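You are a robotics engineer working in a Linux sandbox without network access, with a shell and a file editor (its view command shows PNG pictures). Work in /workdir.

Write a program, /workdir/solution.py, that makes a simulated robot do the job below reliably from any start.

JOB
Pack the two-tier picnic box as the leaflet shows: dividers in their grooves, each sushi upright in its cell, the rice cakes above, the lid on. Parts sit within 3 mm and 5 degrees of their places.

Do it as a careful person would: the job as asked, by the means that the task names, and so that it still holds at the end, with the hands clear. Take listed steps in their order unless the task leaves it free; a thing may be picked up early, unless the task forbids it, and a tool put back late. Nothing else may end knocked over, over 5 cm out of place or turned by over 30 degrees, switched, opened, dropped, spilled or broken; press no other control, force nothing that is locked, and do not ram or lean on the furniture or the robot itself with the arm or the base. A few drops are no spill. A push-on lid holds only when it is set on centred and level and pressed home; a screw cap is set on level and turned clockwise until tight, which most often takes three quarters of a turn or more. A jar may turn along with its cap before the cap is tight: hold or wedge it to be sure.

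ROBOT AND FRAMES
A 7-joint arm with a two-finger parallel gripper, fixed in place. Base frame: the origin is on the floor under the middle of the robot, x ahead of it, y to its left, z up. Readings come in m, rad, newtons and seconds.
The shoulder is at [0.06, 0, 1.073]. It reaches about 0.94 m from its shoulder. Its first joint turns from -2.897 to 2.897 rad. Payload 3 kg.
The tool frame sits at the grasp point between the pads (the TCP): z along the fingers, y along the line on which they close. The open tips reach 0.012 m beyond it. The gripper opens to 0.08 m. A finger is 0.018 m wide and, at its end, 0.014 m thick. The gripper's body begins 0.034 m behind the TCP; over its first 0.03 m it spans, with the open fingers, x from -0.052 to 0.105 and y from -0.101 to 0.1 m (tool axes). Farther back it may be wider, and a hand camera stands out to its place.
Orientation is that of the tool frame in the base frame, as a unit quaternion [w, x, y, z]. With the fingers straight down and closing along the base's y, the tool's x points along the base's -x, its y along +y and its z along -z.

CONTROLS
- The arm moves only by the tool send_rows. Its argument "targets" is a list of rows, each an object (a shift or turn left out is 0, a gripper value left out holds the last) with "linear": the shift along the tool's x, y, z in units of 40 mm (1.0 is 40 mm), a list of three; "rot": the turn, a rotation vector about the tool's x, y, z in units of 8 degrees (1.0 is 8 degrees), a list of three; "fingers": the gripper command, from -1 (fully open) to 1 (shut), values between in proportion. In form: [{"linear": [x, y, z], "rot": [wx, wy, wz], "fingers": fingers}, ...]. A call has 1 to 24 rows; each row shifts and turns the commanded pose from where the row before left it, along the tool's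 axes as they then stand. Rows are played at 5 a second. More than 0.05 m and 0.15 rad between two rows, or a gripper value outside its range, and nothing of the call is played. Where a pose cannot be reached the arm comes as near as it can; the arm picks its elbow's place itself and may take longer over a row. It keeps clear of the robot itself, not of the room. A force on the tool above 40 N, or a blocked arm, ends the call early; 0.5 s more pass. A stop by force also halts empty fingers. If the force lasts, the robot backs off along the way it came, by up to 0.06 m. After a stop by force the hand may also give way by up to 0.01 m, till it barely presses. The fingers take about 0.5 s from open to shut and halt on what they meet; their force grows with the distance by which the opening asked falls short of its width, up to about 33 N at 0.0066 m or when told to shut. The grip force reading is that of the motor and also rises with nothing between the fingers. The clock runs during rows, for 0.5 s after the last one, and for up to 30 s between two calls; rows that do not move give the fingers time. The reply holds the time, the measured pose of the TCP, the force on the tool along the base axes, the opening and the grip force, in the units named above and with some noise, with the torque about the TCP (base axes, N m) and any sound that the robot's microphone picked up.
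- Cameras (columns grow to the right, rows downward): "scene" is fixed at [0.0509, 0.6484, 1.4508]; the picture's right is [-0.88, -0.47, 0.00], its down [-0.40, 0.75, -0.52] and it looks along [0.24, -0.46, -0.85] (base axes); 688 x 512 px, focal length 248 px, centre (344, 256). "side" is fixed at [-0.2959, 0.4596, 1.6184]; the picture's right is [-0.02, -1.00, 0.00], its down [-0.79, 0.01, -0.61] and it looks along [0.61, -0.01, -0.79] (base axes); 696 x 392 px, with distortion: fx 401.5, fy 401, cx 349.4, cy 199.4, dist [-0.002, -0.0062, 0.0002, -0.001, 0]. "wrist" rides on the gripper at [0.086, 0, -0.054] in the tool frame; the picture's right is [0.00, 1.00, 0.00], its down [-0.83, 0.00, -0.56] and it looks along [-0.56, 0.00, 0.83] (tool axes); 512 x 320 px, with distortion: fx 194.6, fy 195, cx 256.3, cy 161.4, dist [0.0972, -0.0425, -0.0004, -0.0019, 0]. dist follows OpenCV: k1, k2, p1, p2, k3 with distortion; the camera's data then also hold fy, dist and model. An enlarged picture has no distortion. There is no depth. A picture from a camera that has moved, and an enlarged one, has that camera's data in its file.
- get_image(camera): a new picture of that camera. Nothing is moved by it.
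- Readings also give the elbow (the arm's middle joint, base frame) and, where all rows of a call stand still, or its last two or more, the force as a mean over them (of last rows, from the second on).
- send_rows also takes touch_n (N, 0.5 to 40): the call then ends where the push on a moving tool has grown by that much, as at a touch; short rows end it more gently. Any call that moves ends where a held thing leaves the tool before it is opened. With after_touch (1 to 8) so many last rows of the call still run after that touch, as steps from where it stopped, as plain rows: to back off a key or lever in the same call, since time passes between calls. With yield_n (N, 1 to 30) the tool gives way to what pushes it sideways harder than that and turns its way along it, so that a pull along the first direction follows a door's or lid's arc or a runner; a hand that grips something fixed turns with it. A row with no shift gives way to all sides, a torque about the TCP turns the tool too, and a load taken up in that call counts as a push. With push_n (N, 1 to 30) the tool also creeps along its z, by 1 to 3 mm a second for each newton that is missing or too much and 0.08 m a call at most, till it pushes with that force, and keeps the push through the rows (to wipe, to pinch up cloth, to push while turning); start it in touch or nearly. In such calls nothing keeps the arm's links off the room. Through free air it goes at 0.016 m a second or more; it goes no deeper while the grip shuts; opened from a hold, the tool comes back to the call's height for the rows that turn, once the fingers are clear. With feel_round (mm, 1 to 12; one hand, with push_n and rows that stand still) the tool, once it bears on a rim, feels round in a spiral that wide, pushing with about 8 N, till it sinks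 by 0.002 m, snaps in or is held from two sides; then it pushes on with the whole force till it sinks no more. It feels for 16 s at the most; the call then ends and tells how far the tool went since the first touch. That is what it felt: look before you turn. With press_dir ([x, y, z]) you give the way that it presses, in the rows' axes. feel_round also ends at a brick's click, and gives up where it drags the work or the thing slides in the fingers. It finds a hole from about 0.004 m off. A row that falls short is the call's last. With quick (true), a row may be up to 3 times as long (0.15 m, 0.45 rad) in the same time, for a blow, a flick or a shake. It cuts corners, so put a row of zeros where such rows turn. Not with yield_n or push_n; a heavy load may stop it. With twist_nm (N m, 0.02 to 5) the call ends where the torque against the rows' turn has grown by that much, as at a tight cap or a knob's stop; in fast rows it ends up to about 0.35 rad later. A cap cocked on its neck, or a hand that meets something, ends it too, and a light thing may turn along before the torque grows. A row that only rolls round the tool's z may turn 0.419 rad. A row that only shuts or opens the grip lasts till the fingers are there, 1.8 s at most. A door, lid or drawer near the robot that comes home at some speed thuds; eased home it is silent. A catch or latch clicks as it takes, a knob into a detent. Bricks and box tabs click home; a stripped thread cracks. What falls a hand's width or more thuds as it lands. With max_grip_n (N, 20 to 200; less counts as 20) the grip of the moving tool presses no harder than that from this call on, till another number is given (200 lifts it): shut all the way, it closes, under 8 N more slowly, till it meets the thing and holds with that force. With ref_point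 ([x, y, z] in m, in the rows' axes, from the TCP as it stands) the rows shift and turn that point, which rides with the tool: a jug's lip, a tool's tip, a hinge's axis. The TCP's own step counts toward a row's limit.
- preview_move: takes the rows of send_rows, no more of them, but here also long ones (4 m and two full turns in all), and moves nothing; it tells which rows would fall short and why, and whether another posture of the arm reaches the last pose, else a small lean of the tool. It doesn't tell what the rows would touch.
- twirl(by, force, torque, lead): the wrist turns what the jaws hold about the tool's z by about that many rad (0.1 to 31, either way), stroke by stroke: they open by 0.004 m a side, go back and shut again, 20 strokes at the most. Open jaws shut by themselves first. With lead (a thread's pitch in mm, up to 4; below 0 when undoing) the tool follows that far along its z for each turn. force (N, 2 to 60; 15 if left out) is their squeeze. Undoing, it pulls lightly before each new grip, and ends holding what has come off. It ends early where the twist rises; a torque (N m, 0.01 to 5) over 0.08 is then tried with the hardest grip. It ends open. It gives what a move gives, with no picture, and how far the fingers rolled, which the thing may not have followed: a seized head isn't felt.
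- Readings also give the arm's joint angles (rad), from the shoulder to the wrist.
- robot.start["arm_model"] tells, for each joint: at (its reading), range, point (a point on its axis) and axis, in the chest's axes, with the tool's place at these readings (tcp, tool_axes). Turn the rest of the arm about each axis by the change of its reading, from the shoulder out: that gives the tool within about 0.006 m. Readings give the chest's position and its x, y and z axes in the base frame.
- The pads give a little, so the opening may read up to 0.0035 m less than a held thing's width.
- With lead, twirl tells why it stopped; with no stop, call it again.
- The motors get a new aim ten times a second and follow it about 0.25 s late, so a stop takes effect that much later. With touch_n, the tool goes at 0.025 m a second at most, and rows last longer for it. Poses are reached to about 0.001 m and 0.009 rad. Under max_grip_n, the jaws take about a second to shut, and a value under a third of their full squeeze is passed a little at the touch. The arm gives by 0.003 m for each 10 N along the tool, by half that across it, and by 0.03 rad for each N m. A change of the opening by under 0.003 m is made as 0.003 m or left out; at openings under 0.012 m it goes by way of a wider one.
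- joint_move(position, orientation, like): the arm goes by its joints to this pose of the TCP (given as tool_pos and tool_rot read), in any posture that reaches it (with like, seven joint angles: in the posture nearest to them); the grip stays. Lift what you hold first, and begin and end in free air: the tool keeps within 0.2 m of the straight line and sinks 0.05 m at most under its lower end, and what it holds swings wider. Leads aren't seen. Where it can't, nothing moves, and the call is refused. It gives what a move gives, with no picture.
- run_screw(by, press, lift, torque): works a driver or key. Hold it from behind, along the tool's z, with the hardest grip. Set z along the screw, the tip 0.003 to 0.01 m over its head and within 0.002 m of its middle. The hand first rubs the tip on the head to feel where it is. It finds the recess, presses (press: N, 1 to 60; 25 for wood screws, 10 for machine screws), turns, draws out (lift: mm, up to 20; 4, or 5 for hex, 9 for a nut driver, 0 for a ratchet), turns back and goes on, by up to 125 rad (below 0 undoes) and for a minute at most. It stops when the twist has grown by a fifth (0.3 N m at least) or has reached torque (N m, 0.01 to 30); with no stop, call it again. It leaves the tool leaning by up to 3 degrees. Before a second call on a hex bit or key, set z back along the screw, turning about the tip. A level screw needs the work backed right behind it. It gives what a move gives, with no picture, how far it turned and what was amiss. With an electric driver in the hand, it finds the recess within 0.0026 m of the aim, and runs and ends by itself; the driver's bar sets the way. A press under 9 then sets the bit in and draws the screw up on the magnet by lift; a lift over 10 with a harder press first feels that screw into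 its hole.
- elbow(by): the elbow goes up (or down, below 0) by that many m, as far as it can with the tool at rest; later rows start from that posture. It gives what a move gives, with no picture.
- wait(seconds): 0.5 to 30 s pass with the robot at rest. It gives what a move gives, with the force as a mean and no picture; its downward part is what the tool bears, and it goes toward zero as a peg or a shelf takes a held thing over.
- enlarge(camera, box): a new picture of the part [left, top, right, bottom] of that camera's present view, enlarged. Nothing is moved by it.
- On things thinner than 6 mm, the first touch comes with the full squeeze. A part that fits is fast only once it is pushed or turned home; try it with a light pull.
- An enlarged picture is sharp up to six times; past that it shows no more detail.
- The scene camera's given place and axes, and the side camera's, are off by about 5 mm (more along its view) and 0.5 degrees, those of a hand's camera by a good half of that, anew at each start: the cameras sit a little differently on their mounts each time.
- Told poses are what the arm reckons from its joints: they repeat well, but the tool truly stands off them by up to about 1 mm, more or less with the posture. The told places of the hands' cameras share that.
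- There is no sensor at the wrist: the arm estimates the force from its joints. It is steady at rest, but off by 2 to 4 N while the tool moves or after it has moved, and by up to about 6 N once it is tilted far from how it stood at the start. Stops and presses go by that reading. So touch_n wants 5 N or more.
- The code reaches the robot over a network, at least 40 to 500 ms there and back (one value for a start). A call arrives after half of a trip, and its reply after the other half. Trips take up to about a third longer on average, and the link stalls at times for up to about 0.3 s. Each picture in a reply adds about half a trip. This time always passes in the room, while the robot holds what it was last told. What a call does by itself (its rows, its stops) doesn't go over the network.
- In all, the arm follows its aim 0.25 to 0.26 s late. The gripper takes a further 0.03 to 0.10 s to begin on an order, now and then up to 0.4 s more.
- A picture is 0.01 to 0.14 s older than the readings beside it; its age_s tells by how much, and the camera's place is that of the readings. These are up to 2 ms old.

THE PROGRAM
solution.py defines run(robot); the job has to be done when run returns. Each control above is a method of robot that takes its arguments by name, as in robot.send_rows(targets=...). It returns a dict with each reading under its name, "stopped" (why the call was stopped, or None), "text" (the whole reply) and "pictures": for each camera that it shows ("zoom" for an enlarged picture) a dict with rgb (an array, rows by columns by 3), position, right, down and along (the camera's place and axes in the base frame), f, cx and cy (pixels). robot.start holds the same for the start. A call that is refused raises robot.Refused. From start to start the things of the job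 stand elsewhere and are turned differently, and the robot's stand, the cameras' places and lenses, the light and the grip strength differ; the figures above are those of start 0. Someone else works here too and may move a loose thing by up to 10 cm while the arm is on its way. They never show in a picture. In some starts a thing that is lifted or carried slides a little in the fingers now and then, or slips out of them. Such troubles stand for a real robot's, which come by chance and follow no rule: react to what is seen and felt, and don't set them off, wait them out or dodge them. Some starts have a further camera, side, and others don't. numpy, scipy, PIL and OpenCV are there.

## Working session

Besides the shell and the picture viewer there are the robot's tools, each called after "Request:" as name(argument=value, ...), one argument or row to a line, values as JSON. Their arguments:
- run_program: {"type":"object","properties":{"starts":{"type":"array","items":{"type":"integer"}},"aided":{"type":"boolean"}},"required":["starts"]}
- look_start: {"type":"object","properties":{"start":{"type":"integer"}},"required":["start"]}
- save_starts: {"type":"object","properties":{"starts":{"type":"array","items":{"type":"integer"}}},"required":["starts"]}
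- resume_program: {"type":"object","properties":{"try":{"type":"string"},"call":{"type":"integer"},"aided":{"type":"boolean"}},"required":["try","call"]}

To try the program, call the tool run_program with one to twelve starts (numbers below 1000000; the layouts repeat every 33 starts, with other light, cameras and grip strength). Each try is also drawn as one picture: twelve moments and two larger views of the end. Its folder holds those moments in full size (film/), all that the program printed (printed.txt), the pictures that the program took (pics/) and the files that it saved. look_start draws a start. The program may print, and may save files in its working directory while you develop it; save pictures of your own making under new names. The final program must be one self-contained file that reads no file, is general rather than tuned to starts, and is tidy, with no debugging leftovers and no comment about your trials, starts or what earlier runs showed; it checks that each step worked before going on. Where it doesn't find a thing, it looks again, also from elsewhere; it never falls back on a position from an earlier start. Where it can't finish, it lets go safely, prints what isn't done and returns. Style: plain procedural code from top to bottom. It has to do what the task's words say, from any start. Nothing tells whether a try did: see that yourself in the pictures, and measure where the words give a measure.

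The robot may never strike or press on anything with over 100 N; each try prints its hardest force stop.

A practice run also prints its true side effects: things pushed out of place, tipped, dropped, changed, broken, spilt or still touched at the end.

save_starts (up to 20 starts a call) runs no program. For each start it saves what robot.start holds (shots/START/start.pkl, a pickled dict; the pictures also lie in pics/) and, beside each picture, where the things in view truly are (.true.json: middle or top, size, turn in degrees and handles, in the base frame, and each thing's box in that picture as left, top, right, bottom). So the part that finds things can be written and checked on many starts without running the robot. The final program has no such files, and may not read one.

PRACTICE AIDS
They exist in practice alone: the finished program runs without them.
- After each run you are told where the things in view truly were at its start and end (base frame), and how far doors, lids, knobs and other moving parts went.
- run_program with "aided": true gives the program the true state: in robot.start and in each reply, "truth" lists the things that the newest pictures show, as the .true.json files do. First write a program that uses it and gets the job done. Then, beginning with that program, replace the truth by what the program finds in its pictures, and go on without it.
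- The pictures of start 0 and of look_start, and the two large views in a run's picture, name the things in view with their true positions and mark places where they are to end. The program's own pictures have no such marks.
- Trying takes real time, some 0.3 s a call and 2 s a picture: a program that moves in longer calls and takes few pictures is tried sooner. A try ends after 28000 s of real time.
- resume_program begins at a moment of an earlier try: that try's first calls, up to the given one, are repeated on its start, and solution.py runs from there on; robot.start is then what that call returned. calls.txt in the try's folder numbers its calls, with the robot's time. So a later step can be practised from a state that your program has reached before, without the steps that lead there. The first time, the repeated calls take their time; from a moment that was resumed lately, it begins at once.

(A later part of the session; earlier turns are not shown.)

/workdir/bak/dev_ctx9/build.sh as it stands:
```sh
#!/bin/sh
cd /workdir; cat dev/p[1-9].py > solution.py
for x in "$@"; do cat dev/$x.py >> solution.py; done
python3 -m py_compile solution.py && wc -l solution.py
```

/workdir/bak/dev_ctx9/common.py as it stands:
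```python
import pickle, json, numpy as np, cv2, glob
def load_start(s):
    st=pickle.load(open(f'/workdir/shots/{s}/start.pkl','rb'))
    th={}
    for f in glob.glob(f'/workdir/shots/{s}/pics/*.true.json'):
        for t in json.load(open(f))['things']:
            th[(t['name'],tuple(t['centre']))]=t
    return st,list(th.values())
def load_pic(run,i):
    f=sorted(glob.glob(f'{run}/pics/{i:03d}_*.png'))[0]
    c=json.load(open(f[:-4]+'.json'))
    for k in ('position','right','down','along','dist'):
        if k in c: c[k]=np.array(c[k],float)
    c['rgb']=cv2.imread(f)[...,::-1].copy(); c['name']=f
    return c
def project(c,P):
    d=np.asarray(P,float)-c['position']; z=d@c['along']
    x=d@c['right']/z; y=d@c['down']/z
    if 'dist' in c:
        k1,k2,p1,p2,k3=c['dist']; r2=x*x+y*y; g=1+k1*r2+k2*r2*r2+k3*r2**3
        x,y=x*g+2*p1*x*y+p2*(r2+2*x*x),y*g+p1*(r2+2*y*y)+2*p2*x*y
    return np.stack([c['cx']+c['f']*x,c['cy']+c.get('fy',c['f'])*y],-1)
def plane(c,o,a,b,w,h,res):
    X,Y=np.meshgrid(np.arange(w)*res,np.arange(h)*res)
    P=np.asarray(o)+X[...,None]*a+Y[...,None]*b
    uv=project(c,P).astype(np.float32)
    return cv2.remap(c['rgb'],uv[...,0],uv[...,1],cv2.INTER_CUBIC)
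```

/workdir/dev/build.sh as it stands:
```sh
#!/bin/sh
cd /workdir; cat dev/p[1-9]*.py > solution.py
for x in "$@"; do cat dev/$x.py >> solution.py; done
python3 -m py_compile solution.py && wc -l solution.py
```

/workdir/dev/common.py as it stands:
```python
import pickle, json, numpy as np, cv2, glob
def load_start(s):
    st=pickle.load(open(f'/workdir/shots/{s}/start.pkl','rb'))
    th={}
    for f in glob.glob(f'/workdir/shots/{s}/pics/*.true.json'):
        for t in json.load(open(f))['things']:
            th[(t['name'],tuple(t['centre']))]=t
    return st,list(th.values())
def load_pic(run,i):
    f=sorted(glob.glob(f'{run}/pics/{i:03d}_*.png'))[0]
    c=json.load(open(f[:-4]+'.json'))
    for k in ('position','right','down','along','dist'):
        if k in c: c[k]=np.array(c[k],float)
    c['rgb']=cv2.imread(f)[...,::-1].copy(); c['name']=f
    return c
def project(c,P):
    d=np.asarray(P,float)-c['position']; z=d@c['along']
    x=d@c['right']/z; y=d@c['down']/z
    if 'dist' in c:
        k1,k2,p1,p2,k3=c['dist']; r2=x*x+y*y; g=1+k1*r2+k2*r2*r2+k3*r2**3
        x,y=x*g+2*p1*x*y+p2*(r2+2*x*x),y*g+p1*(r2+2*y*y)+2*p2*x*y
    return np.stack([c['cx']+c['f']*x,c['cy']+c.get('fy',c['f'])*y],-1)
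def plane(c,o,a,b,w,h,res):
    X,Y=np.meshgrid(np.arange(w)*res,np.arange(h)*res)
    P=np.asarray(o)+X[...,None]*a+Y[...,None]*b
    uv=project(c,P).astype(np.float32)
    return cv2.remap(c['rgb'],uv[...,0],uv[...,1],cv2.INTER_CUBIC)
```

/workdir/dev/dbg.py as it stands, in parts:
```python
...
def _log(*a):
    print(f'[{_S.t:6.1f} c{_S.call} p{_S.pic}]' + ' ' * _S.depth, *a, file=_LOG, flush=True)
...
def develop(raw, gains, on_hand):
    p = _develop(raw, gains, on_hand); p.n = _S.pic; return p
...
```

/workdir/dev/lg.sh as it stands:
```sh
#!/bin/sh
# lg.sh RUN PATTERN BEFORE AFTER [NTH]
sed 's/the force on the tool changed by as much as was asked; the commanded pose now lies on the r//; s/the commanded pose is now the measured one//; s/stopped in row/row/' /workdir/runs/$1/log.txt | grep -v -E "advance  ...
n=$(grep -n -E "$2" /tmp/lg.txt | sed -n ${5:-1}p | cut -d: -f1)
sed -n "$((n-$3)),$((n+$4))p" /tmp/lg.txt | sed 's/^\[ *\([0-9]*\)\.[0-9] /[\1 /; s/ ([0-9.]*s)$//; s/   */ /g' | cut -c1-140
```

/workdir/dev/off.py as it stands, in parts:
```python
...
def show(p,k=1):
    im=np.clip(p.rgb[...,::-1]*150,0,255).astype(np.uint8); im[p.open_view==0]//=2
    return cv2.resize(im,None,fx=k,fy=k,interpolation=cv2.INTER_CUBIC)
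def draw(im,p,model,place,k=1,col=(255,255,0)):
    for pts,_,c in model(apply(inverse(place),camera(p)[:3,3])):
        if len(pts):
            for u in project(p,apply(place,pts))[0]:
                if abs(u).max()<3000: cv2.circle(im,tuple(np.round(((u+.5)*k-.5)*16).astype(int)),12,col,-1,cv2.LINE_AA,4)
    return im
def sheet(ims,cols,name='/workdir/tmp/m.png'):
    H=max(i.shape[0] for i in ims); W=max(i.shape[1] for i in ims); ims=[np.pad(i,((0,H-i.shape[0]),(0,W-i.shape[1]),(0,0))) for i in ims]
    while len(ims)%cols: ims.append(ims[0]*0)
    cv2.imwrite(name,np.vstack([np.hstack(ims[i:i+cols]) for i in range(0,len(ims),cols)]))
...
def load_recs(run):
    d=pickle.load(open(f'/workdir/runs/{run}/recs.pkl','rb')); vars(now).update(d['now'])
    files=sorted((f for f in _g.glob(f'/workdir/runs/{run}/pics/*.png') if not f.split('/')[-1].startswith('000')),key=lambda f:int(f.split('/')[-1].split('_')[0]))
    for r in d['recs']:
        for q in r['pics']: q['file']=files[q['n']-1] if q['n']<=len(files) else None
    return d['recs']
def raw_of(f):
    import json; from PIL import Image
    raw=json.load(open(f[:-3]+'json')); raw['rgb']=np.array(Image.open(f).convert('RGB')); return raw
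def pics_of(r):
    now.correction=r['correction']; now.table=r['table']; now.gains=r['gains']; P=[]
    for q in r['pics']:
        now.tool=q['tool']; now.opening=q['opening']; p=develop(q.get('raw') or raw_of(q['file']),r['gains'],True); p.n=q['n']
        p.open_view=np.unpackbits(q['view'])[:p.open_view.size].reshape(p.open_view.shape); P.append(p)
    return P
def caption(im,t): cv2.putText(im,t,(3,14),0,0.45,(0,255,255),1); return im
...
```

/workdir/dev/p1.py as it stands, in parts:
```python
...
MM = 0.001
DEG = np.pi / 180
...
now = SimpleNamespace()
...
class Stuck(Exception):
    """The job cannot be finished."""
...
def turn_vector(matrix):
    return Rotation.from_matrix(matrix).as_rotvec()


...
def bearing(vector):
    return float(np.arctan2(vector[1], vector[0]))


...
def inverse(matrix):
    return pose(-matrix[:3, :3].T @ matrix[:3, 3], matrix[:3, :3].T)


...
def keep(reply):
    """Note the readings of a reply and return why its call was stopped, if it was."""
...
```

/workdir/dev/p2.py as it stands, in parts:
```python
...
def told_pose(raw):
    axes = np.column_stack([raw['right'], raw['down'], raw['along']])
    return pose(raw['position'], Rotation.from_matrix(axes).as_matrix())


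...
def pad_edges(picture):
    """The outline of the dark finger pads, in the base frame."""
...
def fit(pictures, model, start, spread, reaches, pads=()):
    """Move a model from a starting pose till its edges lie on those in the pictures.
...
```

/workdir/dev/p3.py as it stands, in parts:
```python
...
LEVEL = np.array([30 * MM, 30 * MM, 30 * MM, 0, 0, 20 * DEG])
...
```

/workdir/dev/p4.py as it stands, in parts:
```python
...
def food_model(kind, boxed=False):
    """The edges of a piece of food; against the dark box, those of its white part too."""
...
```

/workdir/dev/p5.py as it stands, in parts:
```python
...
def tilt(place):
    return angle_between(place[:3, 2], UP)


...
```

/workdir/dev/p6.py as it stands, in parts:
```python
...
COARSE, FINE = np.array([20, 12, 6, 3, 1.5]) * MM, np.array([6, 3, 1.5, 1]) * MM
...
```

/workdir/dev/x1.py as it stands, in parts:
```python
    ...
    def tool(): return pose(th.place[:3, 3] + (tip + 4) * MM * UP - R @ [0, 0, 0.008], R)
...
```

```bash
cd /workdir; cat > tmp/t80.py <<'E'
import sys; sys.path.insert(0,'/workdir/dev')
from off import *
R=load_recs('044_start105')
ims=[]
for r in R:
    if r['tag']=='food' and r['kind']=='egg' and r['share']>0.4:
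        P=pics_of(r)
        for p in P:
            im=show(p); draw(im,p,food_model('egg'),r['place']); ims.append(caption(cv2.resize(im,(480,300)),f"{r['t']:.0f} boxed{r['boxed']} {r['share']:.2f}"))
        print(r['start'][:3,3], r['boxed'])
sheet(ims,2)
E
python3 tmp/t80.py
```

```text
[0.3656 0.7897 0.767 ] False
[0.3596 0.7941 0.7601] False
```

View /workdir/tmp/m.png

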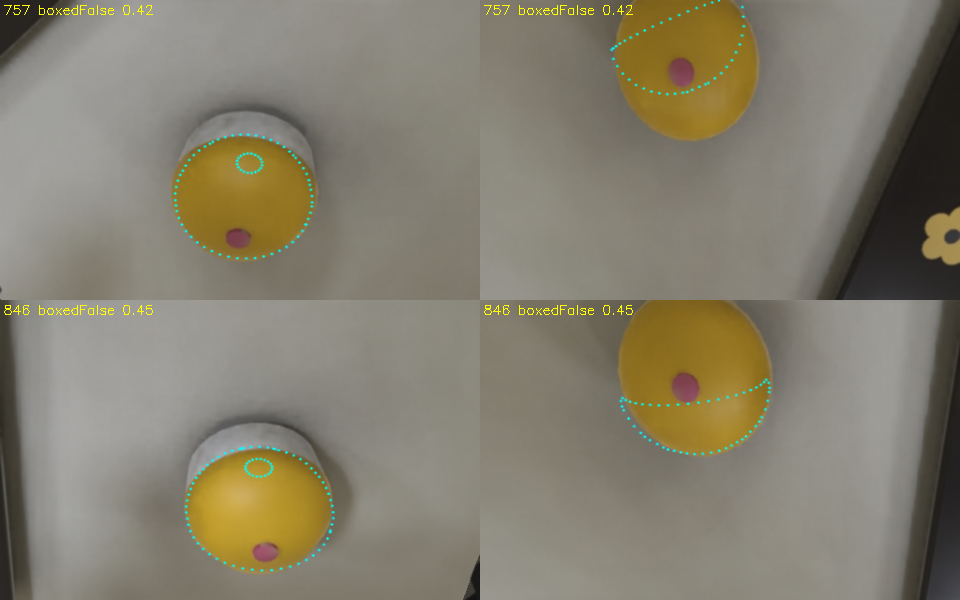

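```bash
cd /workdir; uniq -c runs/044_start101/printed.txt | head -50; dev/lg.sh 044_start101 "long piece is not where" 6 14 | grep -v notches
```

```text
     20 Trying again: the long piece is not where it was.
     11 Trying again: the short piece is not where it was.
      1 Trying again: the tuna piece does not go into its place.
      1 Trying again: the salmon piece is not where it was.
      1 Trying again: the salmon piece does not sit right.
      2 Trying again: the plain piece is not where it was.
      1 Trying again: the green piece does not sit right.
      1 Trying again: the green piece is not in the fingers.
      1 Trying again: the fingers meet something beside the green piece.
      1 Trying again: the green piece does not sit right.
      1 Trying again: the green piece is not in the fingers.
      1 Trying again: the green piece does not sit right.
[92 c51 p20] STOP send_rows 12 {'touch_n': 10} row 10: F [-0.9 0. -1.3]
[92 c51 p20] let_go lower rel upper [-50.7 293.4 1.5] y-77.2 t0.4 F[-0.9 0. -1.3] open 4.9 sq 38.2
[105 c59 p22] fit examine lower share 0.68 d[-0. 0.4 -0. ] r[ 0. -0. -0.1] ERR[ 0.5 -1.6 -0.3] tilt0 dyaw-0.6
[108 c61 p23] fit examine long share 0.89 d[ 0.2 -0.1 -0. ] r[-0. 0. 0.1] ERR[-0.3 -3.2 0.1] tilt0 dyaw-0.4
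[108 c61 p23] plan -> 0.5 lean 0 at [-3.5 0. 24. ] worldlean 0
[113 c63 p24] fit pick long share 0.17 d[ 0. 0. -0.] r[-0. -0. 0.] ERR[-0.3 -3.2 0.1] tilt0 dyaw-0.4
[113 c63 p24] pick TROUBLE the long piece is not where it was
[113 c63 p24] pack ==================== ('long', 'lower', 0, 26, 8, 0)
[113 c63 p24] plan -> 0.2 lean 0 at [-3.5 0. 24. ] worldlean 0
[113 c63 p24] plan -> 0.0 lean 0 at [-3.5 0. 24. ] worldlean 0
[113 c63 p24] plan -> 0.1 lean 0 at [ 8.5 0. 24. ] worldlean 0
[113 c63 p24] plan -> 0.2 lean 0 at [ 8.5 0. 24. ] worldlean 0
[118 c65 p25] fit examine long share 0.90 d[ 0.2 -0.1 -0. ] r[-0. 0. 0.] ERR[-0.3 -3. 0.1] tilt0 dyaw-0.4
[118 c65 p25] plan -> 0.5 lean 0 at [-3.5 0. 24. ] worldlean 0
[122 c67 p26] fit pick long share 0.24 d[ 0. 0. -0.] r[-0. 0. 0.] ERR[-0.3 -3. 0.1] tilt0 dyaw-0.4
[122 c67 p26] pick TROUBLE the long piece is not where it was
[122 c67 p26] pack ==================== ('long', 'lower', 0, 26, 8, 0)
[122 c67 p26] plan -> 0.2 lean 0 at [-3.5 0. 24. ] worldlean 0
[122 c67 p26] plan -> 0.0 lean 0 at [-3.5 0. 24. ] worldlean 0
[122 c67 p26] plan -> 0.1 lean 0 at [ 8.5 0. 24. ] worldlean 0
[122 c67 p26] plan -> 0.2 lean 0 at [ 8.5 0. 24. ] worldlean 0
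```

```bash
cd /workdir; grep -E "fit (calibrate|survey)|survey ->" runs/044_*/log.txt | sed 's/runs.044_//; s/log.txt:\[[^]]*\]//; s/   */ /g' | cut -c1-150; sed -n '/def fit(/,$p' dev/p2.py
```

```text
start101/ fit calibrate upper share 0.78 d[-0.1 -3.6 1. ] r[-0. 0. -0.4] 
start101/ fit survey upper share 0.98 d[1.2 0.3 4.4] r[-0. -0. -0.3] ERR[-0.4 -0.8 0.3] tilt0 dyaw-0.5
start101/ survey -> table 740.3 leaflet 3666 corr [ 2.5 1.5 -3.4] [ 0.1 -0.6 0.5]
start102/ fit calibrate upper share 1.00 d[ 4. 2.2 -5.5] r[ 0. 0. -0.] 
start102/ fit survey upper share 1.00 d[ 2.5 -2.9 -4.5] r[ 0. -0. -0.2] ERR[-1.4 -0.6 -1.2] tilt0 dyaw-0.3
start102/ survey -> table 738.8 leaflet 2379 corr [ 2.1 -0.1 3.5] [ 0.2 -0.2 0.2]
start104/ fit calibrate upper share 1.00 d[ 4.2 1.1 -4.5] r[ 0. -0. -0.1] 
start104/ fit survey upper share 0.99 d[ 2.9 -3.5 -3.9] r[ 0. -0. 0.] ERR[0.2 0.2 0.1] tilt0 dyaw0.3
start104/ survey -> table 740.1 leaflet 2223 corr [0.4 1.1 2.4] [0.2 0.1 0.1]
start105/ fit calibrate upper share 0.98 d[ 0.5 1.6 -2.5] r[-0. -0. 0.5] 
start105/ fit survey upper share 1.00 d[-0.1 2.9 -1.2] r[-0. -0. 0.5] ERR[ 0.3 -0.6 -0.4] tilt0 dyaw0.1
start105/ survey -> table 739.6 leaflet 2223 corr [-0.4 -1.6 0.8] [-0.1 0.2 -0.4]
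start106/ fit calibrate upper share 1.00 d[-1.6 -7.5 -4.8] r[0. 0. 0.4] 
start106/ fit survey upper share 1.00 d[ 7.1 -1.8 -4.1] r[ 0. -0. 0.] ERR[-0.3 -0.8 -0.1] tilt0 dyaw-0.1
start106/ survey -> table 739.9 leaflet 2613 corr [2. 2. 4.3] [-0.1 -0.2 -0.1]
start107/ fit calibrate upper share 0.99 d[ 4.4 -1.4 -4.2] r[-0. -0. 0.1] 
start107/ fit survey upper share 0.98 d[ 3.6 0.3 -2.1] r[-0. 0. 0.2] ERR[0.6 0.3 0.5] tilt0 dyaw-0.2
start107/ survey -> table 740.5 leaflet 2847 corr [ 1.2 -5.2 0. ] [-0.2 0.1 -0. ]
start109/ fit calibrate upper share 0.99 d[ 1.7 -4.1 -1.8] r[-0. -0. 0.2] 
start109/ fit survey upper share 1.00 d[ 1.4 -3. 0.1] r[0. 0. 0.] ERR[ 0.7 -0.8 0.2] tilt0 dyaw0.3
start109/ survey -> table 740.2 leaflet 2184 corr [ 1.9 -1.8 2.1] [-0.4 0.1 0. ]
start113/ fit calibrate upper share 0.98 d[ 0.6 2.1 -0.9] r[-0. -0. 0.2] 
start113/ fit survey upper share 1.00 d[ 3. 2. -0.1] r[0. 0. 0.1] ERR[ 0.2 -0.6 -0.8] tilt0 dyaw-0.1
start113/ survey -> table 739.2 leaflet 3354 corr [-2.4 0.4 -2.9] [ 0.3 0. -0.2]
start114/ fit calibrate upper share 0.96 d[ 2.5 -3. -0.2] r[-0. -0. -0.1] 
start114/ fit survey upper share 1.00 d[1.1 0.4 2.3] r[-0. 0. -0.2] ERR[ 0.4 -0.9 0.8] tilt0 dyaw-0.2
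start114/ survey -> table 740.8 leaflet 2496 corr [ 1.9 -2.2 -3.2] [-0.2 -0.3 0.2]
start116/ fit calibrate upper share 0.97 d[ 2.2 -0.5 5.5] r[-0. -0. -0.1] 
start116/ fit survey upper share 0.99 d[1.8 0.3 6.1] r[ 0. -0. -0.1] ERR[-1.7 -1.4 -2. ] tilt0 dyaw0.0
start116/ survey -> table 738.0 leaflet 2769 corr [-0.1 3.5 -5.6] [0.3 0. 0.1]
start118/ fit calibrate upper share 1.00 d[-4.1 -6.7 -9. ] r[ 0. -0. -0.4] 
start118/ fit survey upper share 1.00 d[ 2.5 -5.8 -5.8] r[ 0. -0. -0.3] ERR[ 0.2 -0.5 -0.2] tilt0 dyaw0.2
start118/ survey -> table 739.8 leaflet 3198 corr [-1.1 1.4 6.2] [ 0.3 -0.3 0.2]
start99/ fit calibrate upper share 0.98 d[-2.3 -1.6 -7. ] r[ 0. 0. -0.] 
start99/ fit survey upper share 1.00 d[-0.1 -4.6 -4.8] r[-0. -0. -0.5] ERR[ 0.4 -0.8 -0.7] tilt0 dyaw-0.5
start99/ survey -> table 739.3 leaflet 2535 corr [-1.3 0.1 2. ] [ 0.2 -0.5 -0.1]
def fit(pictures, model, start, spread, reaches, pads=()):
    """Move a model from a starting pose till its edges lie on those in the pictures.

    model(eye) lists the edges as seen from a place in the model's own frame; spread says how far each
    of the pose's six numbers may stray. With pictures of the finger pads, the camera's seat on the hand
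    is fitted too. Returns the pose and the share of the edges that match."""
    spread = np.maximum(np.r_[spread, [4 * MM] * 3 + [0.6 * DEG] * 3 if pads else []], 1e-7)
    change, correction, share = np.zeros(len(spread)), now.correction, 0.0

    def errors(change):
        place, parts = nudged(start, change), []
        for picture, points, found, inward in matches:
            eye = picture.told @ nudged(correction, change[6:]) if pads else None
            fixed = any(picture is other for other in pads)
            spots, depth = project(picture, points if fixed else apply(place, points), eye)
            parts.append(np.sum((spots - found) * inward, 1) * depth / picture.focal[0])
        return np.concatenate(parts)

    for reach in reaches:
        place = nudged(start, change)
        traced = [match_edges(picture, model(apply(inverse(place), camera(picture)[:3, 3])), place, reach)
                  for picture in pictures]
        traced += [match_edges(picture, pad_edges(picture), np.eye(4), min(reach, 5 * MM)) for picture in pads]
        matches = [match for found, _ in traced for match in found]
        if sum(len(match[1]) for match in matches) < 8:
            return place, 0.0
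        for _ in range(3):
            error = errors(change)
            slopes = np.column_stack([(errors(change + 1e-5 * step) - error) / 1e-5 for step in np.eye(len(change))])
            weights = 1 / (1 + (error / max(reach / 4, 0.3 * MM)) ** 2) / MM ** 2
            change = change - np.linalg.solve(slopes.T @ (weights[:, None] * slopes) + np.diag(spread ** -2),
                                              slopes.T @ (weights * error) + change / spread ** 2)
        if pads:
            now.correction = nudged(correction, change[6:])
        share = np.sum(np.abs(errors(change)) < max(reaches[-1] / 2, 0.7 * MM)) / sum(count for _, count in traced)
    return nudged(start, change), share
```

```bash
cd /workdir; cat > tmp/t81.py <<'E'
import sys; sys.path.insert(0,'/workdir/dev')
from off import *
R=load_recs('044_start101')
r=[r for r in R if r['tag']=='calibrate'][0]
P=pics_of(r); ims=[]
for p in P:
    im=show(p); draw(im,p,tier_edges,r['place']); ims.append(cv2.resize(im,(640,400)))
    print(fit([p],tier_edges,r['place'],np.zeros(6),FINE[-1:])[1])
sheet(ims,2)
E
python3 tmp/t81.py; sed -n '/^def tier_edges/,/^def spot_tiers/p' dev/p3.py; sed -n '/^COLOURS/,/^def fit(/p' dev/p2.py
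```

```text
0.7678571428571429
0.7142857142857143
0.7797619047619048
0.625
def tier_edges(eye):
    return rectangle(TIER_RED_HALF, TIER_RED_TOP, 'redness')


def spot_tiers(picture):
COLOURS = {
    'red': ((-4, 13, 5), (0.5, 2), (0.1, 9)),
    'tuna': ((-28, 13, 6), (0.42, 2), (0.1, 9)),
    'crimson': ((-30, 3, 6), (0.42, 2), (0.1, 9)),
    'salmon': ((12, 28, 6), (0.48, 2), (0.25, 9)),
    'egg': ((38.5, 62, 7), (0.57, 2), (0.25, 9)),
    'gold': ((39, 62, 6), (0.34, 2), (0.12, 9)),
    'wood': ((22, 62, 5), (0.22, 2), (0.15, 9)),
    'board': ((28, 45, 5), (0.22, 0.57), (0.15, 9)),
    'pink': ((-112, -1, 8), (0.13, 0.56), (0.25, 9)),
    'green': ((66, 140, 12), (0.2, 2), (0.2, 9)),
    'plum': ((-80, -20, 10), (0.24, 2), (0.15, 1.2)),
    'white': ((-200, 400, 1), (-1, 0.22), (0.5, 9)),
    'rice': ((-200, 400, 1), (-1, 0.3), (0.4, 9)),
    'wrap': ((-200, 400, 1), (-1, 0.6), (-1, 0.5)),
    'black': ((-200, 400, 1), (-1, 0.6), (-1, 0.33)),
}


def balance(raws):
    """Gains that turn the pale table in these pictures into a grey of brightness 1."""
    colours = np.vstack([raw['rgb'][::3, ::3].reshape(-1, 3) for raw in raws]).astype(float)
    most, least = colours.max(1), colours.min(1)
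    pale = colours[(most > 60) & (most < 245) & (most - least < 0.36 * most)]
    if len(pale) < 100:
        return np.full(3, 1 / 130)
    return 1 / (np.median(pale / pale.mean(1, keepdims=True), 0) * np.median(pale.mean(1)))


def told_pose(raw):
    axes = np.column_stack([raw['right'], raw['down'], raw['along']])
    return pose(raw['position'], Rotation.from_matrix(axes).as_matrix())


def develop(raw, gains, on_hand):
    rgb = cv2.GaussianBlur((raw['rgb'] * gains).astype(np.float32), (0, 0), 0.7)
    picture = SimpleNamespace(
        rgb=rgb, hsv=cv2.cvtColor(rgb, cv2.COLOR_RGB2HSV), told=told_pose(raw), on_hand=on_hand,
        focal=np.array([raw['f'], raw.get('fy', raw['f'])]), centre=np.array([raw['cx'], raw['cy']]) - 0.5,
        dist=np.array(raw.get('dist', np.zeros(5)), float), size=np.array(rgb.shape[1::-1]),
        tool=now.tool, opening=now.opening, open_view=np.ones(rgb.shape[:2], np.uint8), maps={})
    if on_hand:
        mask_fingers(picture, now.tool)
    return picture


def mask_fingers(picture, tool):
    for side, (low, high) in product((1, -1), hand_boxes(now.opening)[:4]):
        cover(picture, apply(tool, corners(low, high) * [1, side, 1]), picture.open_view, 0)


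def corners(low, high):
    return np.array([[x, y, z] for x in (low[0], high[0]) for y in (low[1], high[1]) for z in (low[2], high[2])])


def camera(picture):
    return picture.told @ now.correction if picture.on_hand else picture.told


def project(picture, points, eye=None):
    """Pixel places and depths of points."""
    local = apply(inverse(camera(picture) if eye is None else eye), points)
    depth = np.maximum(local[..., 2], 1e-3)
    x, y = local[..., 0] / depth, local[..., 1] / depth
    k1, k2, p1, p2, k3 = picture.dist
    r2 = np.minimum(x * x + y * y, 2.6)
    gain = 1 + r2 * (k1 + r2 * (k2 + r2 * k3))
    if p1 or p2:
        x, y = np.clip(x, -3, 3), np.clip(y, -3, 3)
    flat = np.stack([x * gain + 2 * p1 * x * y + p2 * (r2 + 2 * x * x),
                     y * gain + 2 * p2 * x * y + p1 * (r2 + 2 * y * y)], -1)
    return flat * picture.focal + picture.centre, depth


def rays(picture, spots):
    flat = (np.asarray(spots, float).reshape(-1, 1, 2) - picture.centre) / picture.focal
    flat = cv2.undistortPoints(flat, np.eye(3), picture.dist).reshape(-1, 2)
    return unit(np.c_[flat, np.ones(len(flat))] @ camera(picture)[:3, :3].T)


def onto_level(picture, spots, height):
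    """Where the rays through these pixels meet a level plane."""
    origin, ways = camera(picture)[:3, 3], rays(picture, spots)
    return origin + ways * (height - origin[2]) / np.minimum(ways[:, 2:], -0.05)


def cover(picture, points, mask, value):
    """Paint the convex outline of some points into a mask."""
    spots = np.clip(project(picture, points)[0], -4000, 4000)
    cv2.fillConvexPoly(mask, cv2.convexHull(np.round(spots).astype(np.int32)), value)


def sample(image, spots):
    return map_coordinates(image, [spots[..., 1], spots[..., 0]], order=1)


def in_view(picture, points):
    return sample(picture.open_view, project(picture, points)[0]) > 0


def likeness(picture, colour):
    """A map, from 0 to 1, of how well each pixel matches a colour."""
    if colour not in picture.maps:
        if colour == 'redness':
            value = 1.5 * (picture.rgb[..., 0] - picture.rgb[..., 1])
        elif colour == 'yellowness':
            value = 3 * (picture.rgb[..., 1] - picture.rgb[..., 2])
        elif colour == 'blueness':
            value = 5 * (picture.rgb[..., 2] - picture.rgb[..., 1]) / (picture.rgb[..., 0] + 0.15)
        elif colour == 'paleness':
            value = np.log((picture.rgb[..., 1] + picture.rgb[..., 2] + 0.04) / (picture.rgb[..., 0] + 0.1))
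        elif colour == 'darkness':
            value = -0.8 * np.log(picture.hsv[..., 2] + 0.2)
        else:
            hue, saturation, brightness = COLOURS[colour]
            value = 1.0
            for channel, (low, high, soft) in (((picture.hsv[..., 0] + 120) % 360 - 120, hue),
                                               (picture.hsv[..., 1], (*saturation, 0.14)),
                                               (picture.hsv[..., 2], (*brightness, 0.12))):
                value = value * np.clip(np.minimum(channel - low, high - channel) / soft + 0.5, 0, 1)
        picture.maps[colour] = value.astype(np.float32)
    return picture.maps[colour]


def blobs(picture, mask, least=12):
    """Outlines of the patches of a mask, each with whether it is wholly in view."""
    clear = cv2.erode(picture.open_view, np.ones((3, 3), np.uint8), borderValue=0)
    found = cv2.findContours(mask.astype(np.uint8) & picture.open_view, cv2.RETR_EXTERNAL, cv2.CHAIN_APPROX_NONE)[0]
    return [(c[:, 0], clear[c[:, 0, 1], c[:, 0, 0]].all()) for c in found if cv2.contourArea(c) >= least]


def take(points=None):
    """A wrist picture; with points, enlarged to show just them."""
    box = None
    if points is not None:
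        spots = project(now.lens, points, now.tool @ now.mount @ now.correction)[0]
        low, high = np.maximum(spots.min(0), 0), np.minimum(spots.max(0), now.lens.size)
        half = now.lens.size * max(np.max((high - low) / now.lens.size), 1 / 6) / 2
        if np.all(high > low) and half[0] < 0.43 * now.lens.size[0]:
            middle = np.clip((low + high) / 2, half, now.lens.size - half)
            box = np.r_[middle - half, middle + half].astype(int).tolist()
    reply = now.robot.enlarge(camera='wrist', box=box) if box else now.robot.get_image(camera='wrist')
    raw = reply['pictures']['zoom' if box else 'wrist']
    now.tool = told_pose(raw) @ inverse(now.mount)
    return develop(raw, now.gains, True)


# ---------------------------------------------------------------- fitting models to edges

def edge(start, end, colour, spacing=4 * MM):
    """A straight model edge; seen from the camera, the colour lies to its left."""
    start, end = np.asarray(start, float), np.asarray(end, float)
    count = max(2, round(length(end - start) / spacing))
    shares = (np.arange(count)[:, None] + 0.5) / count
    return start + shares * (end - start), np.tile(unit(end - start), (count, 1)), colour


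def circle(radius, height, colour=None, count=40):
    angles = np.arange(count) * 2 * np.pi / count
    c, s = np.cos(angles), np.sin(angles)
    return np.c_[radius * c, radius * s, np.full(count, height)], np.c_[-s, c, 0 * c], colour


def rectangle(half, height, colour, spacing=4 * MM):
    ring = [[half[0] * x, half[1] * y, height] for x, y in ((1, -1), (1, 1), (-1, 1), (-1, -1))]
    return [edge(ring[i - 1], ring[i], colour, spacing) for i in range(4)]


def silhouette(body, eye, colour, spacing=2 * MM):
    """The outline of a convex body, given by points, as seen from the eye."""
    view = turn(shortest_turn(body.mean(0) - eye, UP))
    local = (body - eye) @ view.T
    flat = (local[:, :2] / np.maximum(local[:, 2:], 1e-3)).astype(np.float32)
    ring = body[cv2.convexHull(flat, clockwise=True, returnPoints=False)[:, 0]]
    ring = np.vstack([ring, ring[:1]])
    walked = np.r_[0, np.cumsum(np.linalg.norm(np.diff(ring, axis=0), axis=1))]
    stops = np.arange(spacing / 2, walked[-1], spacing)
    behind, points, ahead = (np.column_stack([np.interp(stops + step, walked, axis) for axis in ring.T])
                             for step in (-0.2 * MM, 0, 0.2 * MM))
    return points, unit(ahead - behind), colour


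def part(edges, chosen):
    return edges[0][chosen], edges[1][chosen], edges[2]


def trace(picture, points, tangents, colour, reach):
    """Search across model edges for where a colour begins.

    Returns the places found, the unit normals, which of them count, and which could be seen at all."""
    spots, depth = project(picture, points)
    along = unit(project(picture, points + 0.2 * MM * tangents)[0] - spots)
    inward = along[:, ::-1] * [1, -1]
    width = np.clip(reach * picture.focal[0] / np.median(depth), 2, 70)
    steps = np.arange(-np.ceil(width) - 3, np.ceil(width) + 3.1, 0.5)
    grid = (spots[:, None, None] + steps[None, :, None, None] * inward[:, None, None]
            + np.array([-1.5, 0, 1.5])[None, None, :, None] * along[:, None, None])
    profile = sample(likeness(picture, colour), grid).mean(2)
    shown = minimum_filter1d(sample(picture.open_view, grid[:, :, 1]), 11, axis=1) > 0
    rise = (gaussian_filter1d(profile, 2.0, axis=1, order=1) * shown)[:, 4:-4]
    before, peak, after, steps = rise[:, :-2], rise[:, 1:-1], rise[:, 2:], steps[5:-5]
    merit = peak * (peak >= np.maximum(before, after)) * (1 - 0.4 * (steps / width) ** 2)
    best = np.arange(len(points)), merit.argmax(1)
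    offset = steps + 0.25 * (before - after) / np.minimum(before - 2 * peak + after, -1e-9)
    good, visible = merit[best] > 0.016, shown[:, len(shown[0]) // 2]
    return spots + np.where(good, offset[best], 0)[:, None] * inward, inward, good & visible, visible


def pad_edges(picture):
    """The outline of the dark finger pads, in the base frame."""
    gap, edges = picture.opening / 2 / MM, []
    for side in (1, -1):
        left, right = sorted([side * (gap + 2), side * (gap + 8)])
        flank = [[8.45, side * (gap + 9.55), -4], [8.45, side * (gap + 9.55), 7]][::side]
        for ends in ([[8.45, right, 9.65], [8.45, left, 9.65]], [[-8.45, left, -5.6], [-8.45, right, -5.6]], flank):
            edges.append(edge(*apply(picture.tool, np.array(ends) * MM), 'darkness', 0.25 * MM))
    return edges


def match_edges(picture, edges, place, reach):
    """Trace a model's edges. Returns the matches, and how many points could be seen at all."""
    matches, possible = [], 0
    for colour in {colour for points, _, colour in edges if len(points)}:
        points, tangents = (np.vstack([e[i] for e in edges if e[2] == colour]) for i in (0, 1))
        found, inward, good, visible = trace(picture, apply(place, points), tangents @ place[:3, :3].T, colour, reach)
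        matches.append((picture, points[good], found[good], inward[good]))
        possible += visible.sum()
    return matches, possible


def fit(pictures, model, start, spread, reaches, pads=()):
```

View /workdir/tmp/m.png

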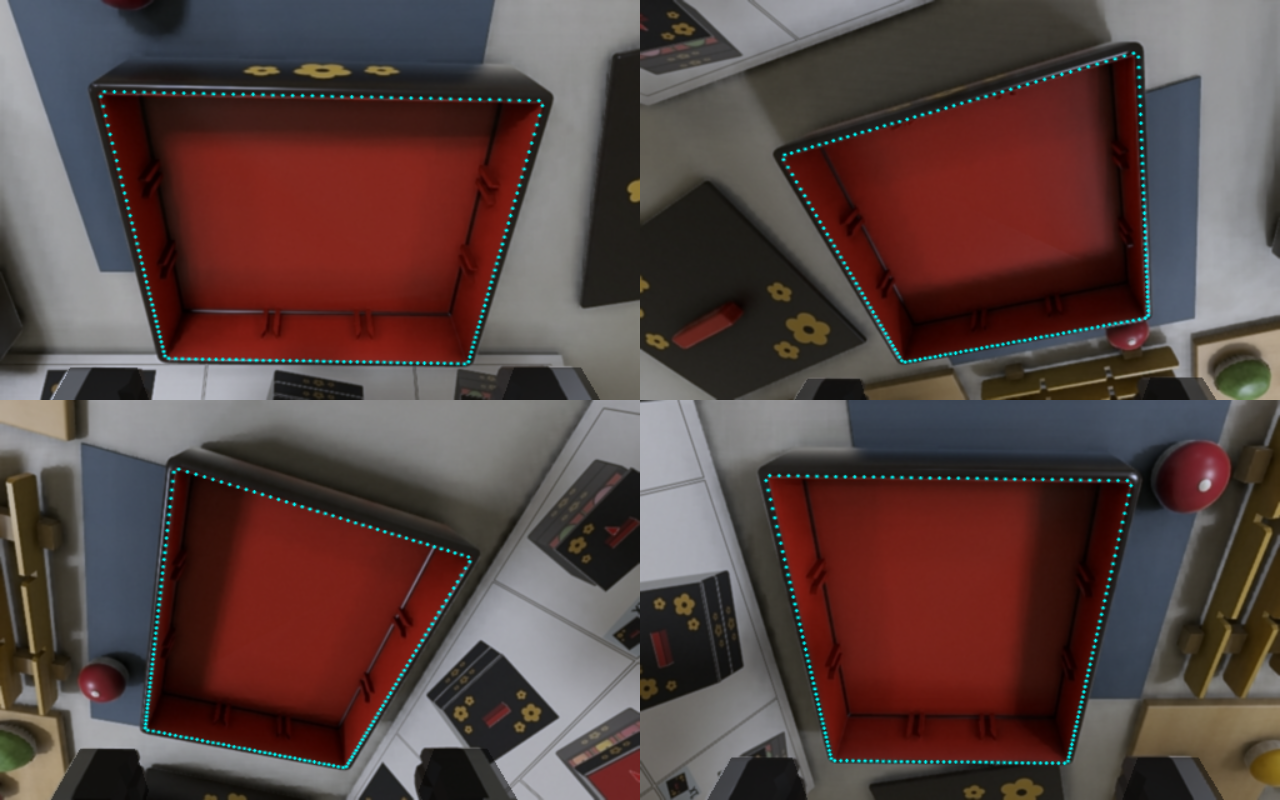

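```bash
cd /workdir; grep -n "^LEVEL" dev/p*.py; cat > tmp/t82.py <<'E'
import sys; sys.path.insert(0,'/workdir/dev')
from off import *
import glob
for run in sorted(glob.glob('/workdir/runs/044_*')):
    run=run.split('/')[-1]
    R=load_recs(run)
    r=[r for r in R if r['tag']=='calibrate'][0]
    P=pics_of(r)
    files=sorted((f for f in glob.glob(f'/workdir/runs/{run}/pics/*.png') if not f.split('/')[-1].startswith('000')),key=lambda f:int(f.split('/')[-1].split('_')[0]))
    raw=raw_of(files[P[0].n-2]); now.tool=told_pose(raw)@inverse(now.mount); now.opening=P[0].opening
    pads=develop(raw,now.gains,True); pads.open_view[:]=1
    out=run
    for t in (0,1):
        now.correction=np.eye(4); sp=LEVEL.copy(); sp[3:5]=t*DEG
        pl,sh=fit(P,tier_edges,r['start'],sp,np.r_[COARSE,MM],[pads])
        out+=f" | {sh:.2f} z{pl[2,3]*1e3:.1f} tilt {tilt(pl)/DEG:.2f} {np.round(now.correction[:3,3]*1e3,1)} {np.round(turn_vector(now.correction[:3,:3])/DEG,2)}"
    print(out)
E
python3 tmp/t82.py
```

```text
dev/p3.py:9:LEVEL = np.array([30 * MM, 30 * MM, 30 * MM, 0, 0, 20 * DEG])
044_start101 | 0.78 z741.7 tilt 0.00 [ 2.5  1.5 -3.4] [ 0.06 -0.57  0.47] | 0.83 z742.1 tilt 0.48 [ 2.5  1.3 -3.3] [-0.02 -0.56  0.42]
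044_start102 | 1.00 z741.1 tilt 0.00 [ 2.1 -0.1  3.5] [ 0.18 -0.16  0.2 ] | 1.00 z741.0 tilt 0.11 [ 2.1 -0.1  3.5] [ 0.19 -0.16  0.2 ]
044_start104 | 1.00 z741.8 tilt 0.00 [0.4 1.1 2.4] [0.21 0.13 0.08] | 1.00 z741.8 tilt 0.08 [0.4 1.  2.4] [0.2  0.13 0.08]
044_start105 | 0.98 z741.4 tilt 0.00 [-0.4 -1.6  0.8] [-0.13  0.21 -0.38] | 0.98 z741.4 tilt 0.13 [-0.3 -1.5  0.9] [-0.12  0.18 -0.37]
044_start106 | 1.00 z741.6 tilt 0.00 [2.  2.  4.3] [-0.09 -0.17 -0.09] | 1.00 z741.7 tilt 0.08 [2.  2.  4.4] [-0.1  -0.17 -0.09]
044_start107 | 0.99 z742.2 tilt 0.00 [ 1.2 -5.2  0. ] [-0.21  0.07 -0.04] | 0.99 z742.3 tilt 0.19 [ 1.3 -5.2  0. ] [-0.22  0.05 -0.04]
044_start109 | 0.99 z742.0 tilt 0.00 [ 1.9 -1.8  2.1] [-0.44  0.07  0.03] | 0.98 z742.0 tilt 0.16 [ 1.9 -1.9  2.1] [-0.45  0.06  0.03]
044_start113 | 0.98 z741.2 tilt 0.00 [-2.4  0.4 -2.9] [ 0.3   0.02 -0.24] | 0.93 z741.4 tilt 0.27 [-2.1  0.2 -3. ] [ 0.22 -0.06 -0.21]
044_start114 | 0.96 z742.5 tilt 0.00 [ 1.9 -2.2 -3.2] [-0.23 -0.26  0.21] | 0.96 z742.5 tilt 0.15 [ 1.9 -2.2 -3.1] [-0.23 -0.26  0.19]
044_start116 | 0.97 z740.4 tilt 0.00 [-0.1  3.5 -5.6] [0.33 0.05 0.09] | 0.98 z740.4 tilt 0.25 [-0.1  3.6 -5.6] [0.37 0.04 0.09]
044_start118 | 1.00 z741.6 tilt 0.00 [-1.1  1.4  6.2] [ 0.26 -0.29  0.25] | 1.00 z741.6 tilt 0.14 [-1.1  1.3  6.2] [ 0.26 -0.29  0.25]
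044_start99 | 0.98 z741.6 tilt 0.00 [-1.3  0.1  2. ] [ 0.19 -0.47 -0.1 ] | 0.98 z741.6 tilt 0.09 [-1.3  0.1  2. ] [ 0.19 -0.47 -0.1 ]
```

```bash
cd /workdir; grep -h -E "fit calibrate" runs/0[34]*/log.txt | awk '{for(i=1;i<=NF;i++) if($i=="share") print $(i+1)}' | sort | uniq -c | tr '\n' ' '; grep -E "fit calibrate" runs/0[234]*/log.txt | grep -E "share 0.[0-8]" | cut -c1-120; cat > tmp/t83.py <<'E'
import sys; sys.path.insert(0,'/workdir/dev')
from off import *
import glob
for run in ['044_start101','044_start104']:
    R=load_recs(run)
    r=[r for r in R if r['tag']=='calibrate'][0]
    P=pics_of(r)
    for p in P:
        pl,sh=fit([p],tier_edges,r['place'],[.02,.02,.02,.05,.05,.05],FINE)
        d=inverse(r['place'])@pl
        print(run,p.n,f"{sh:.2f}",np.round(d[:3,3]*1e3,1),np.round(turn_vector(d[:3,:3])/DEG,2), np.round(p.tool[:3,3],3), round(bearing(-p.tool[:3,0])/DEG))
E
python3 tmp/t83.py; grep -E "fit (examine|refit|unmoved) (lower|upper)" runs/044_start101/log.txt | head -12 | cut -c1-150
```

```text
      1 0.78       1 0.93       1 0.94       2 0.96       4 0.97      10 0.98      22 0.99      18 1.00 runs/044_start101/log.txt:[  44.1 c23 p11]   fit calibrate upper share 0.78 d[-0.1 -3.6  1. ] r[-0.   0.  -0.4] 
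044_start101 8 1.00 [-0.6  0.6  0.7] [ 0.28  0.34 -0.1 ] [0.629 0.461 0.923] 45
044_start101 9 0.99 [ 1.   0.4 -0.8] [-0.05  0.06  0.21] [0.683 0.495 0.924] -150
044_start101 10 1.00 [-0.   0.   0.5] [ 0.48  0.58 -0.11] [0.622 0.518 0.924] -30
044_start101 11 1.00 [ 0.2  0.6 -1.2] [-0.12  0.04  0.07] [0.693 0.456 0.924] 135
044_start104 8 1.00 [ 0.2  0.1 -0.2] [ 0.43 -0.33  0.05] [0.526 0.35  0.93 ] 30
044_start104 9 1.00 [-0.2 -0.1 -0.1] [-0.37  0.3   0.22] [0.611 0.389 0.929] -165
044_start104 10 1.00 [ 0.1 -0.  -0.2] [ 0.04 -0.16 -0.03] [0.524 0.395 0.928] -30
044_start104 11 1.00 [ 0.  -0.1  0.3] [-0.01  0.17  0.09] [0.602 0.342 0.929] 135
[  68.6 c34 p17]    fit examine lower share 0.86 d[ 0.2 -0.4 -0. ] r[-0.   0.   0.1] ERR[ 0.5 -2.5 -0.3] tilt0 dyaw-0.4
[ 105.2 c59 p22]    fit examine lower share 0.68 d[-0.   0.4 -0. ] r[ 0.  -0.  -0.1] ERR[ 0.5 -1.6 -0.3] tilt0 dyaw-0.6
[ 271.9 c137 p58]    fit refit lower share 0.58 d[-1.2  1.6  0. ] r[-0. -0.  0.] ERR[ 0.5  0.4 -0.3] tilt0 dyaw-0.6
[ 297.1 c153 p62]    fit refit lower share 0.71 d[ 0.9 -2.  -0.1] r[0.  0.  0.2] ERR[-0.8 -1.9 -0.3] tilt0 dyaw-0.4
[ 356.4 c184 p74]    fit refit lower share 0.61 d[0.5 1.1 0.1] r[ 0.  -0.  -0.5] ERR[ 0.2 -1.3 -0.3] tilt0 dyaw-0.9
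[ 382.4 c200 p78]    fit refit lower share 0.71 d[-0.  -1.4 -0.1] r[-0.  -0.   0.4] ERR[-0.5 -2.5 -0.3] tilt0 dyaw-0.5
[ 505.9 c257 p104]    fit refit lower share 0.88 d[-0.4  0.1  0.1] r[ 0.  -0.  -0.3] ERR[-0.7 -2.2 -0.2] tilt0 dyaw-0.8
[ 530.2 c272 p108]    fit refit lower share 0.56 d[ 1.2 -0.6 -0. ] r[-0.  -0.   0.4] ERR[ 0.  -2.2 -0.3] tilt0 dyaw-0.4
[ 551.9 c286 p112]    fit refit lower share 0.60 d[-1.1  0.2 -0. ] r[-0.  -0.  -0.1] ERR[-0.7 -1.3 -0.3] tilt0 dyaw-0.5
[ 576.2 c301 p116]    fit refit lower share 0.69 d[ 0.8 -0.6 -0.1] r[0.  0.  0.1] ERR[-0.1 -1.7 -0.4] tilt0 dyaw-0.4
[ 616.0 c329 p122]     fit unmoved lower share 1.00 d[ 3.8  1.2 -0.2] r[ 0.  -0.  -0.3] ERR[ 3.7 -3.  -0.6] tilt0 dyaw-0.7
[ 627.1 c339 p124]    fit refit lower share 1.00 d[ 2.9 -0.6 -0. ] r[-0.   0.  -0.3] ERR[ 1.9 -3.9 -0.4] tilt0 dyaw-0.7
```

```bash
cd /workdir; cat > tmp/t84.py <<'E'
import sys; sys.path.insert(0,'/workdir/dev')
from off import *
import glob
ims=[]
for run in ['044_start101','044_start104']:
    R=load_recs(run)
    r=[r for r in R if r['tag']=='calibrate'][0]
    P=pics_of(r)
    files=sorted((f for f in glob.glob(f'/workdir/runs/{run}/pics/*.png') if not f.split('/')[-1].startswith('000')),key=lambda f:int(f.split('/')[-1].split('_')[0]))
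    raw=raw_of(files[P[0].n-2]); now.tool=told_pose(raw)@inverse(now.mount); now.opening=P[0].opening
    pads=develop(raw,now.gains,True); pads.open_view[:]=1
    im=show(pads); draw(im,pads,lambda e:pad_edges(pads),np.eye(4)); ims.append(im)
    pads.open_view[:]=0
    now.correction=np.eye(4)
    pl,sh=fit(P,tier_edges,r['start'],LEVEL,np.r_[COARSE,MM],[pads])
    print(f" | {sh:.2f} z{pl[2,3]*1e3:.1f} tilt {tilt(pl)/DEG:.2f} {np.round(now.correction[:3,3]*1e3,1)} {np.round(turn_vector(now.correction[:3,:3])/DEG,2)}")
    im=show(pads)*2; draw(im,pads,lambda e:pad_edges(pads),np.eye(4),col=(0,0,255)); draw(ims[-1],pads,lambda e:pad_edges(pads),np.eye(4),col=(0,0,255))
sheet([i[i.shape[0]//4:i.shape[0]*3//4] for i in ims],1)
E
python3 tmp/t84.py
```

```text
 | 0.80 z739.6 tilt 0.00 [ 0.5 -0.4 -1.4] [-0.08 -0.16  0.95]
 | 1.00 z742.6 tilt 0.00 [1.4 2.1 1.7] [ 0.34 -0.07 -0.15]
```

View /workdir/tmp/m.png

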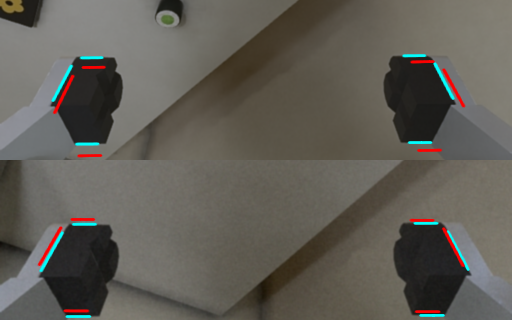

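```bash
cd /workdir; python3 - <<'E'
import glob,json,numpy as np,re
for run in sorted(glob.glob('runs/044_*')):
    L=[l.split() for l in open(run+'/calls.txt')]
    L=[l for l in L if l and l[0].isdigit()]
    d=[float(b[1])-float(a[1]) for a,b in zip(L,L[1:]) if a[3]=='send_rows' and b[3] in('enlarge','get_image')]
    ages=[json.load(open(f)).get('age_s',-1) for f in sorted(glob.glob(run+'/pics/*.json'))[3:60]]
    sh=[float(m) for m in re.findall(r'fit refit lower share ([0-9.]+)',open(run+'/log.txt').read())]
    print(run,np.round(np.percentile(d,[10,50,90]),2),np.round(np.percentile(ages,[10,50,90]),3),np.round(np.percentile(sh,[10,50]),2))
E
cat runs/044_start101/pics/022_zoom.json 2>/dev/null | head -c 600; ls runs/044_start101/pics | head -30 | tr '\n' ' '
```

```text
runs/044_start101 [0.  0.1 0.1] [0.079 0.092 0.103] [0.56 0.88]
runs/044_start102 [0.2 0.2 0.3] [0.028 0.042 0.053] [0.94 1.  ]
runs/044_start104 [0.1 0.1 0.1] [0.02  0.031 0.045] [0.94 1.  ]
runs/044_start105 [0.1 0.1 0.2] [0.025 0.039 0.05 ] [0.9 1. ]
runs/044_start106 [0.1 0.2 0.2] [0.103 0.118 0.127] [0.95 0.99]
runs/044_start107 [0.1 0.1 0.1] [0.023 0.039 0.049] [0.92 1.  ]
runs/044_start109 [0.4 0.4 0.5] [0.027 0.041 0.051] [0.91 1.  ]
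runs/044_start113 [0.1 0.1 0.1] [0.08  0.093 0.106] [0.9 1. ]
runs/044_start114 [0.  0.1 0.1] [0.02  0.037 0.048] [0.93 1.  ]
runs/044_start116 [0.2 0.3 0.3] [0.017 0.03  0.041] [0.8  0.93]
runs/044_start118 [0.  0.1 0.1] [0.022 0.035 0.047] [0.96 1.  ]
runs/044_start99 [0.1 0.2 0.2] [0.101 0.11  0.123] [0.34 0.99]
000_scene.json 000_scene.png 000_side.json 000_side.png 000_wrist.json 000_wrist.png 002_wrist.json 002_wrist.png 005_wrist.json 005_wrist.png 008_wrist.json 008_wrist.png 011_wrist.json 011_wrist.png 013_wrist.json 013_wrist.png 016_wrist.json 016_wrist.png 017_zoom.json 017_zoom.png 020_zoom.json 020_zoom.png 023_zoom.json 023_zoom.png 027_zoom.json 027_zoom.png 030_zoom.json 030_zoom.png 032_zoom.json 032_zoom.png 
```

```bash
cd /workdir; cat > dev/x20.py <<'E'

_take = take
def take(points=None):
    a = now.tool
    _take(points); b = now.tool
    keep(now.robot.wait(seconds=0.5))
    p = _take(points); c = now.tool
    _log('settle', (b - a)[:3, 3] * 1e3, (c - b)[:3, 3] * 1e3, turn_vector(b[:3,:3] @ a[:3,:3].T) / DEG * 10, turn_vector(c[:3,:3] @ b[:3,:3].T) / DEG * 10)
    return p
def pack(step): raise Stuck('test')
E
dev/build.sh dbg x20
```

```text
2504 solution.py
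```

Request:
run_program(
  starts=[101],
  aided=true,
)

```text
start 101: the program ran to its end; ended at 77 s after 59 calls; force stops 0; side effects: none; picture: runs/045_start101/film.png
truly, at the start (base frame, m): lower tier middle [0.664, 0.496, 0.767], turned -46.0 degrees; upper tier middle [0.866, 0.295, 0.765], turned 41.0 degrees; picnic box lid middle [0.469, 0.657, 0.754], turned -33.0 degrees; long notched divider middle [0.569, 0.356, 0.756], turned -45.0 degrees; long notched divider middle [0.549, 0.337, 0.756], turned -45.0 degrees; short notched divider middle [0.529, 0.317, 0.756], turned -45.0 degrees; short notched divider middle [0.509, 0.297, 0.756], turned -45.0 degrees; plain divider middle [0.489, 0.277, 0.756], turned -45.0 degrees; salmon sushi middle [0.221, 0.541, 0.758], turned 75.0 degrees; salmon sushi middle [0.432, 0.474, 0.764], turned -161.0 degrees; tuna sushi middle [0.175, 0.617, 0.754], turned 145.0 degrees; tuna sushi middle [0.635, 0.351, 0.756], turned 79.0 degrees; egg sushi middle [0.321, 0.398, 0.754], turned -116.0 degrees; egg sushi middle [0.399, 0.413, 0.764], turned 165.0 degrees; cucumber roll middle [0.234, 0.76, 0.753], turned -53.0 degrees; cucumber roll middle [0.345, 0.515, 0.763], turned -36.0 degrees
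truly, at the end (base frame, m): lower tier middle [0.664, 0.496, 0.767], turned -46.0 degrees; upper tier middle [0.866, 0.295, 0.765], turned 41.0 degrees; picnic box lid middle [0.469, 0.657, 0.754], turned -33.0 degrees; long notched divider middle [0.569, 0.356, 0.756], turned -45.0 degrees; long notched divider middle [0.549, 0.337, 0.756], turned -45.0 degrees; short notched divider middle [0.529, 0.317, 0.756], turned -45.0 degrees; short notched divider middle [0.509, 0.297, 0.756], turned -45.0 degrees; plain divider middle [0.489, 0.277, 0.756], turned -45.0 degrees; salmon sushi middle [0.221, 0.541, 0.758], turned 75.0 degrees; salmon sushi middle [0.432, 0.474, 0.764], turned -161.0 degrees; tuna sushi middle [0.175, 0.617, 0.754], turned 145.0 degrees; tuna sushi middle [0.635, 0.351, 0.756], turned 79.0 degrees; egg sushi middle [0.321, 0.398, 0.754], turned -116.0 degrees; egg sushi middle [0.399, 0.413, 0.764], turned 165.0 degrees; cucumber roll middle [0.234, 0.76, 0.753], turned -53.0 degrees; cucumber roll middle [0.345, 0.515, 0.763], turned -36.0 degrees
Stopped: test. Not done: long, long, short, short, tuna, tuna, salmon, salmon, plum, cucumber, cucumber, egg, egg, upper, plain, pink, pink, green, green, lid.
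```

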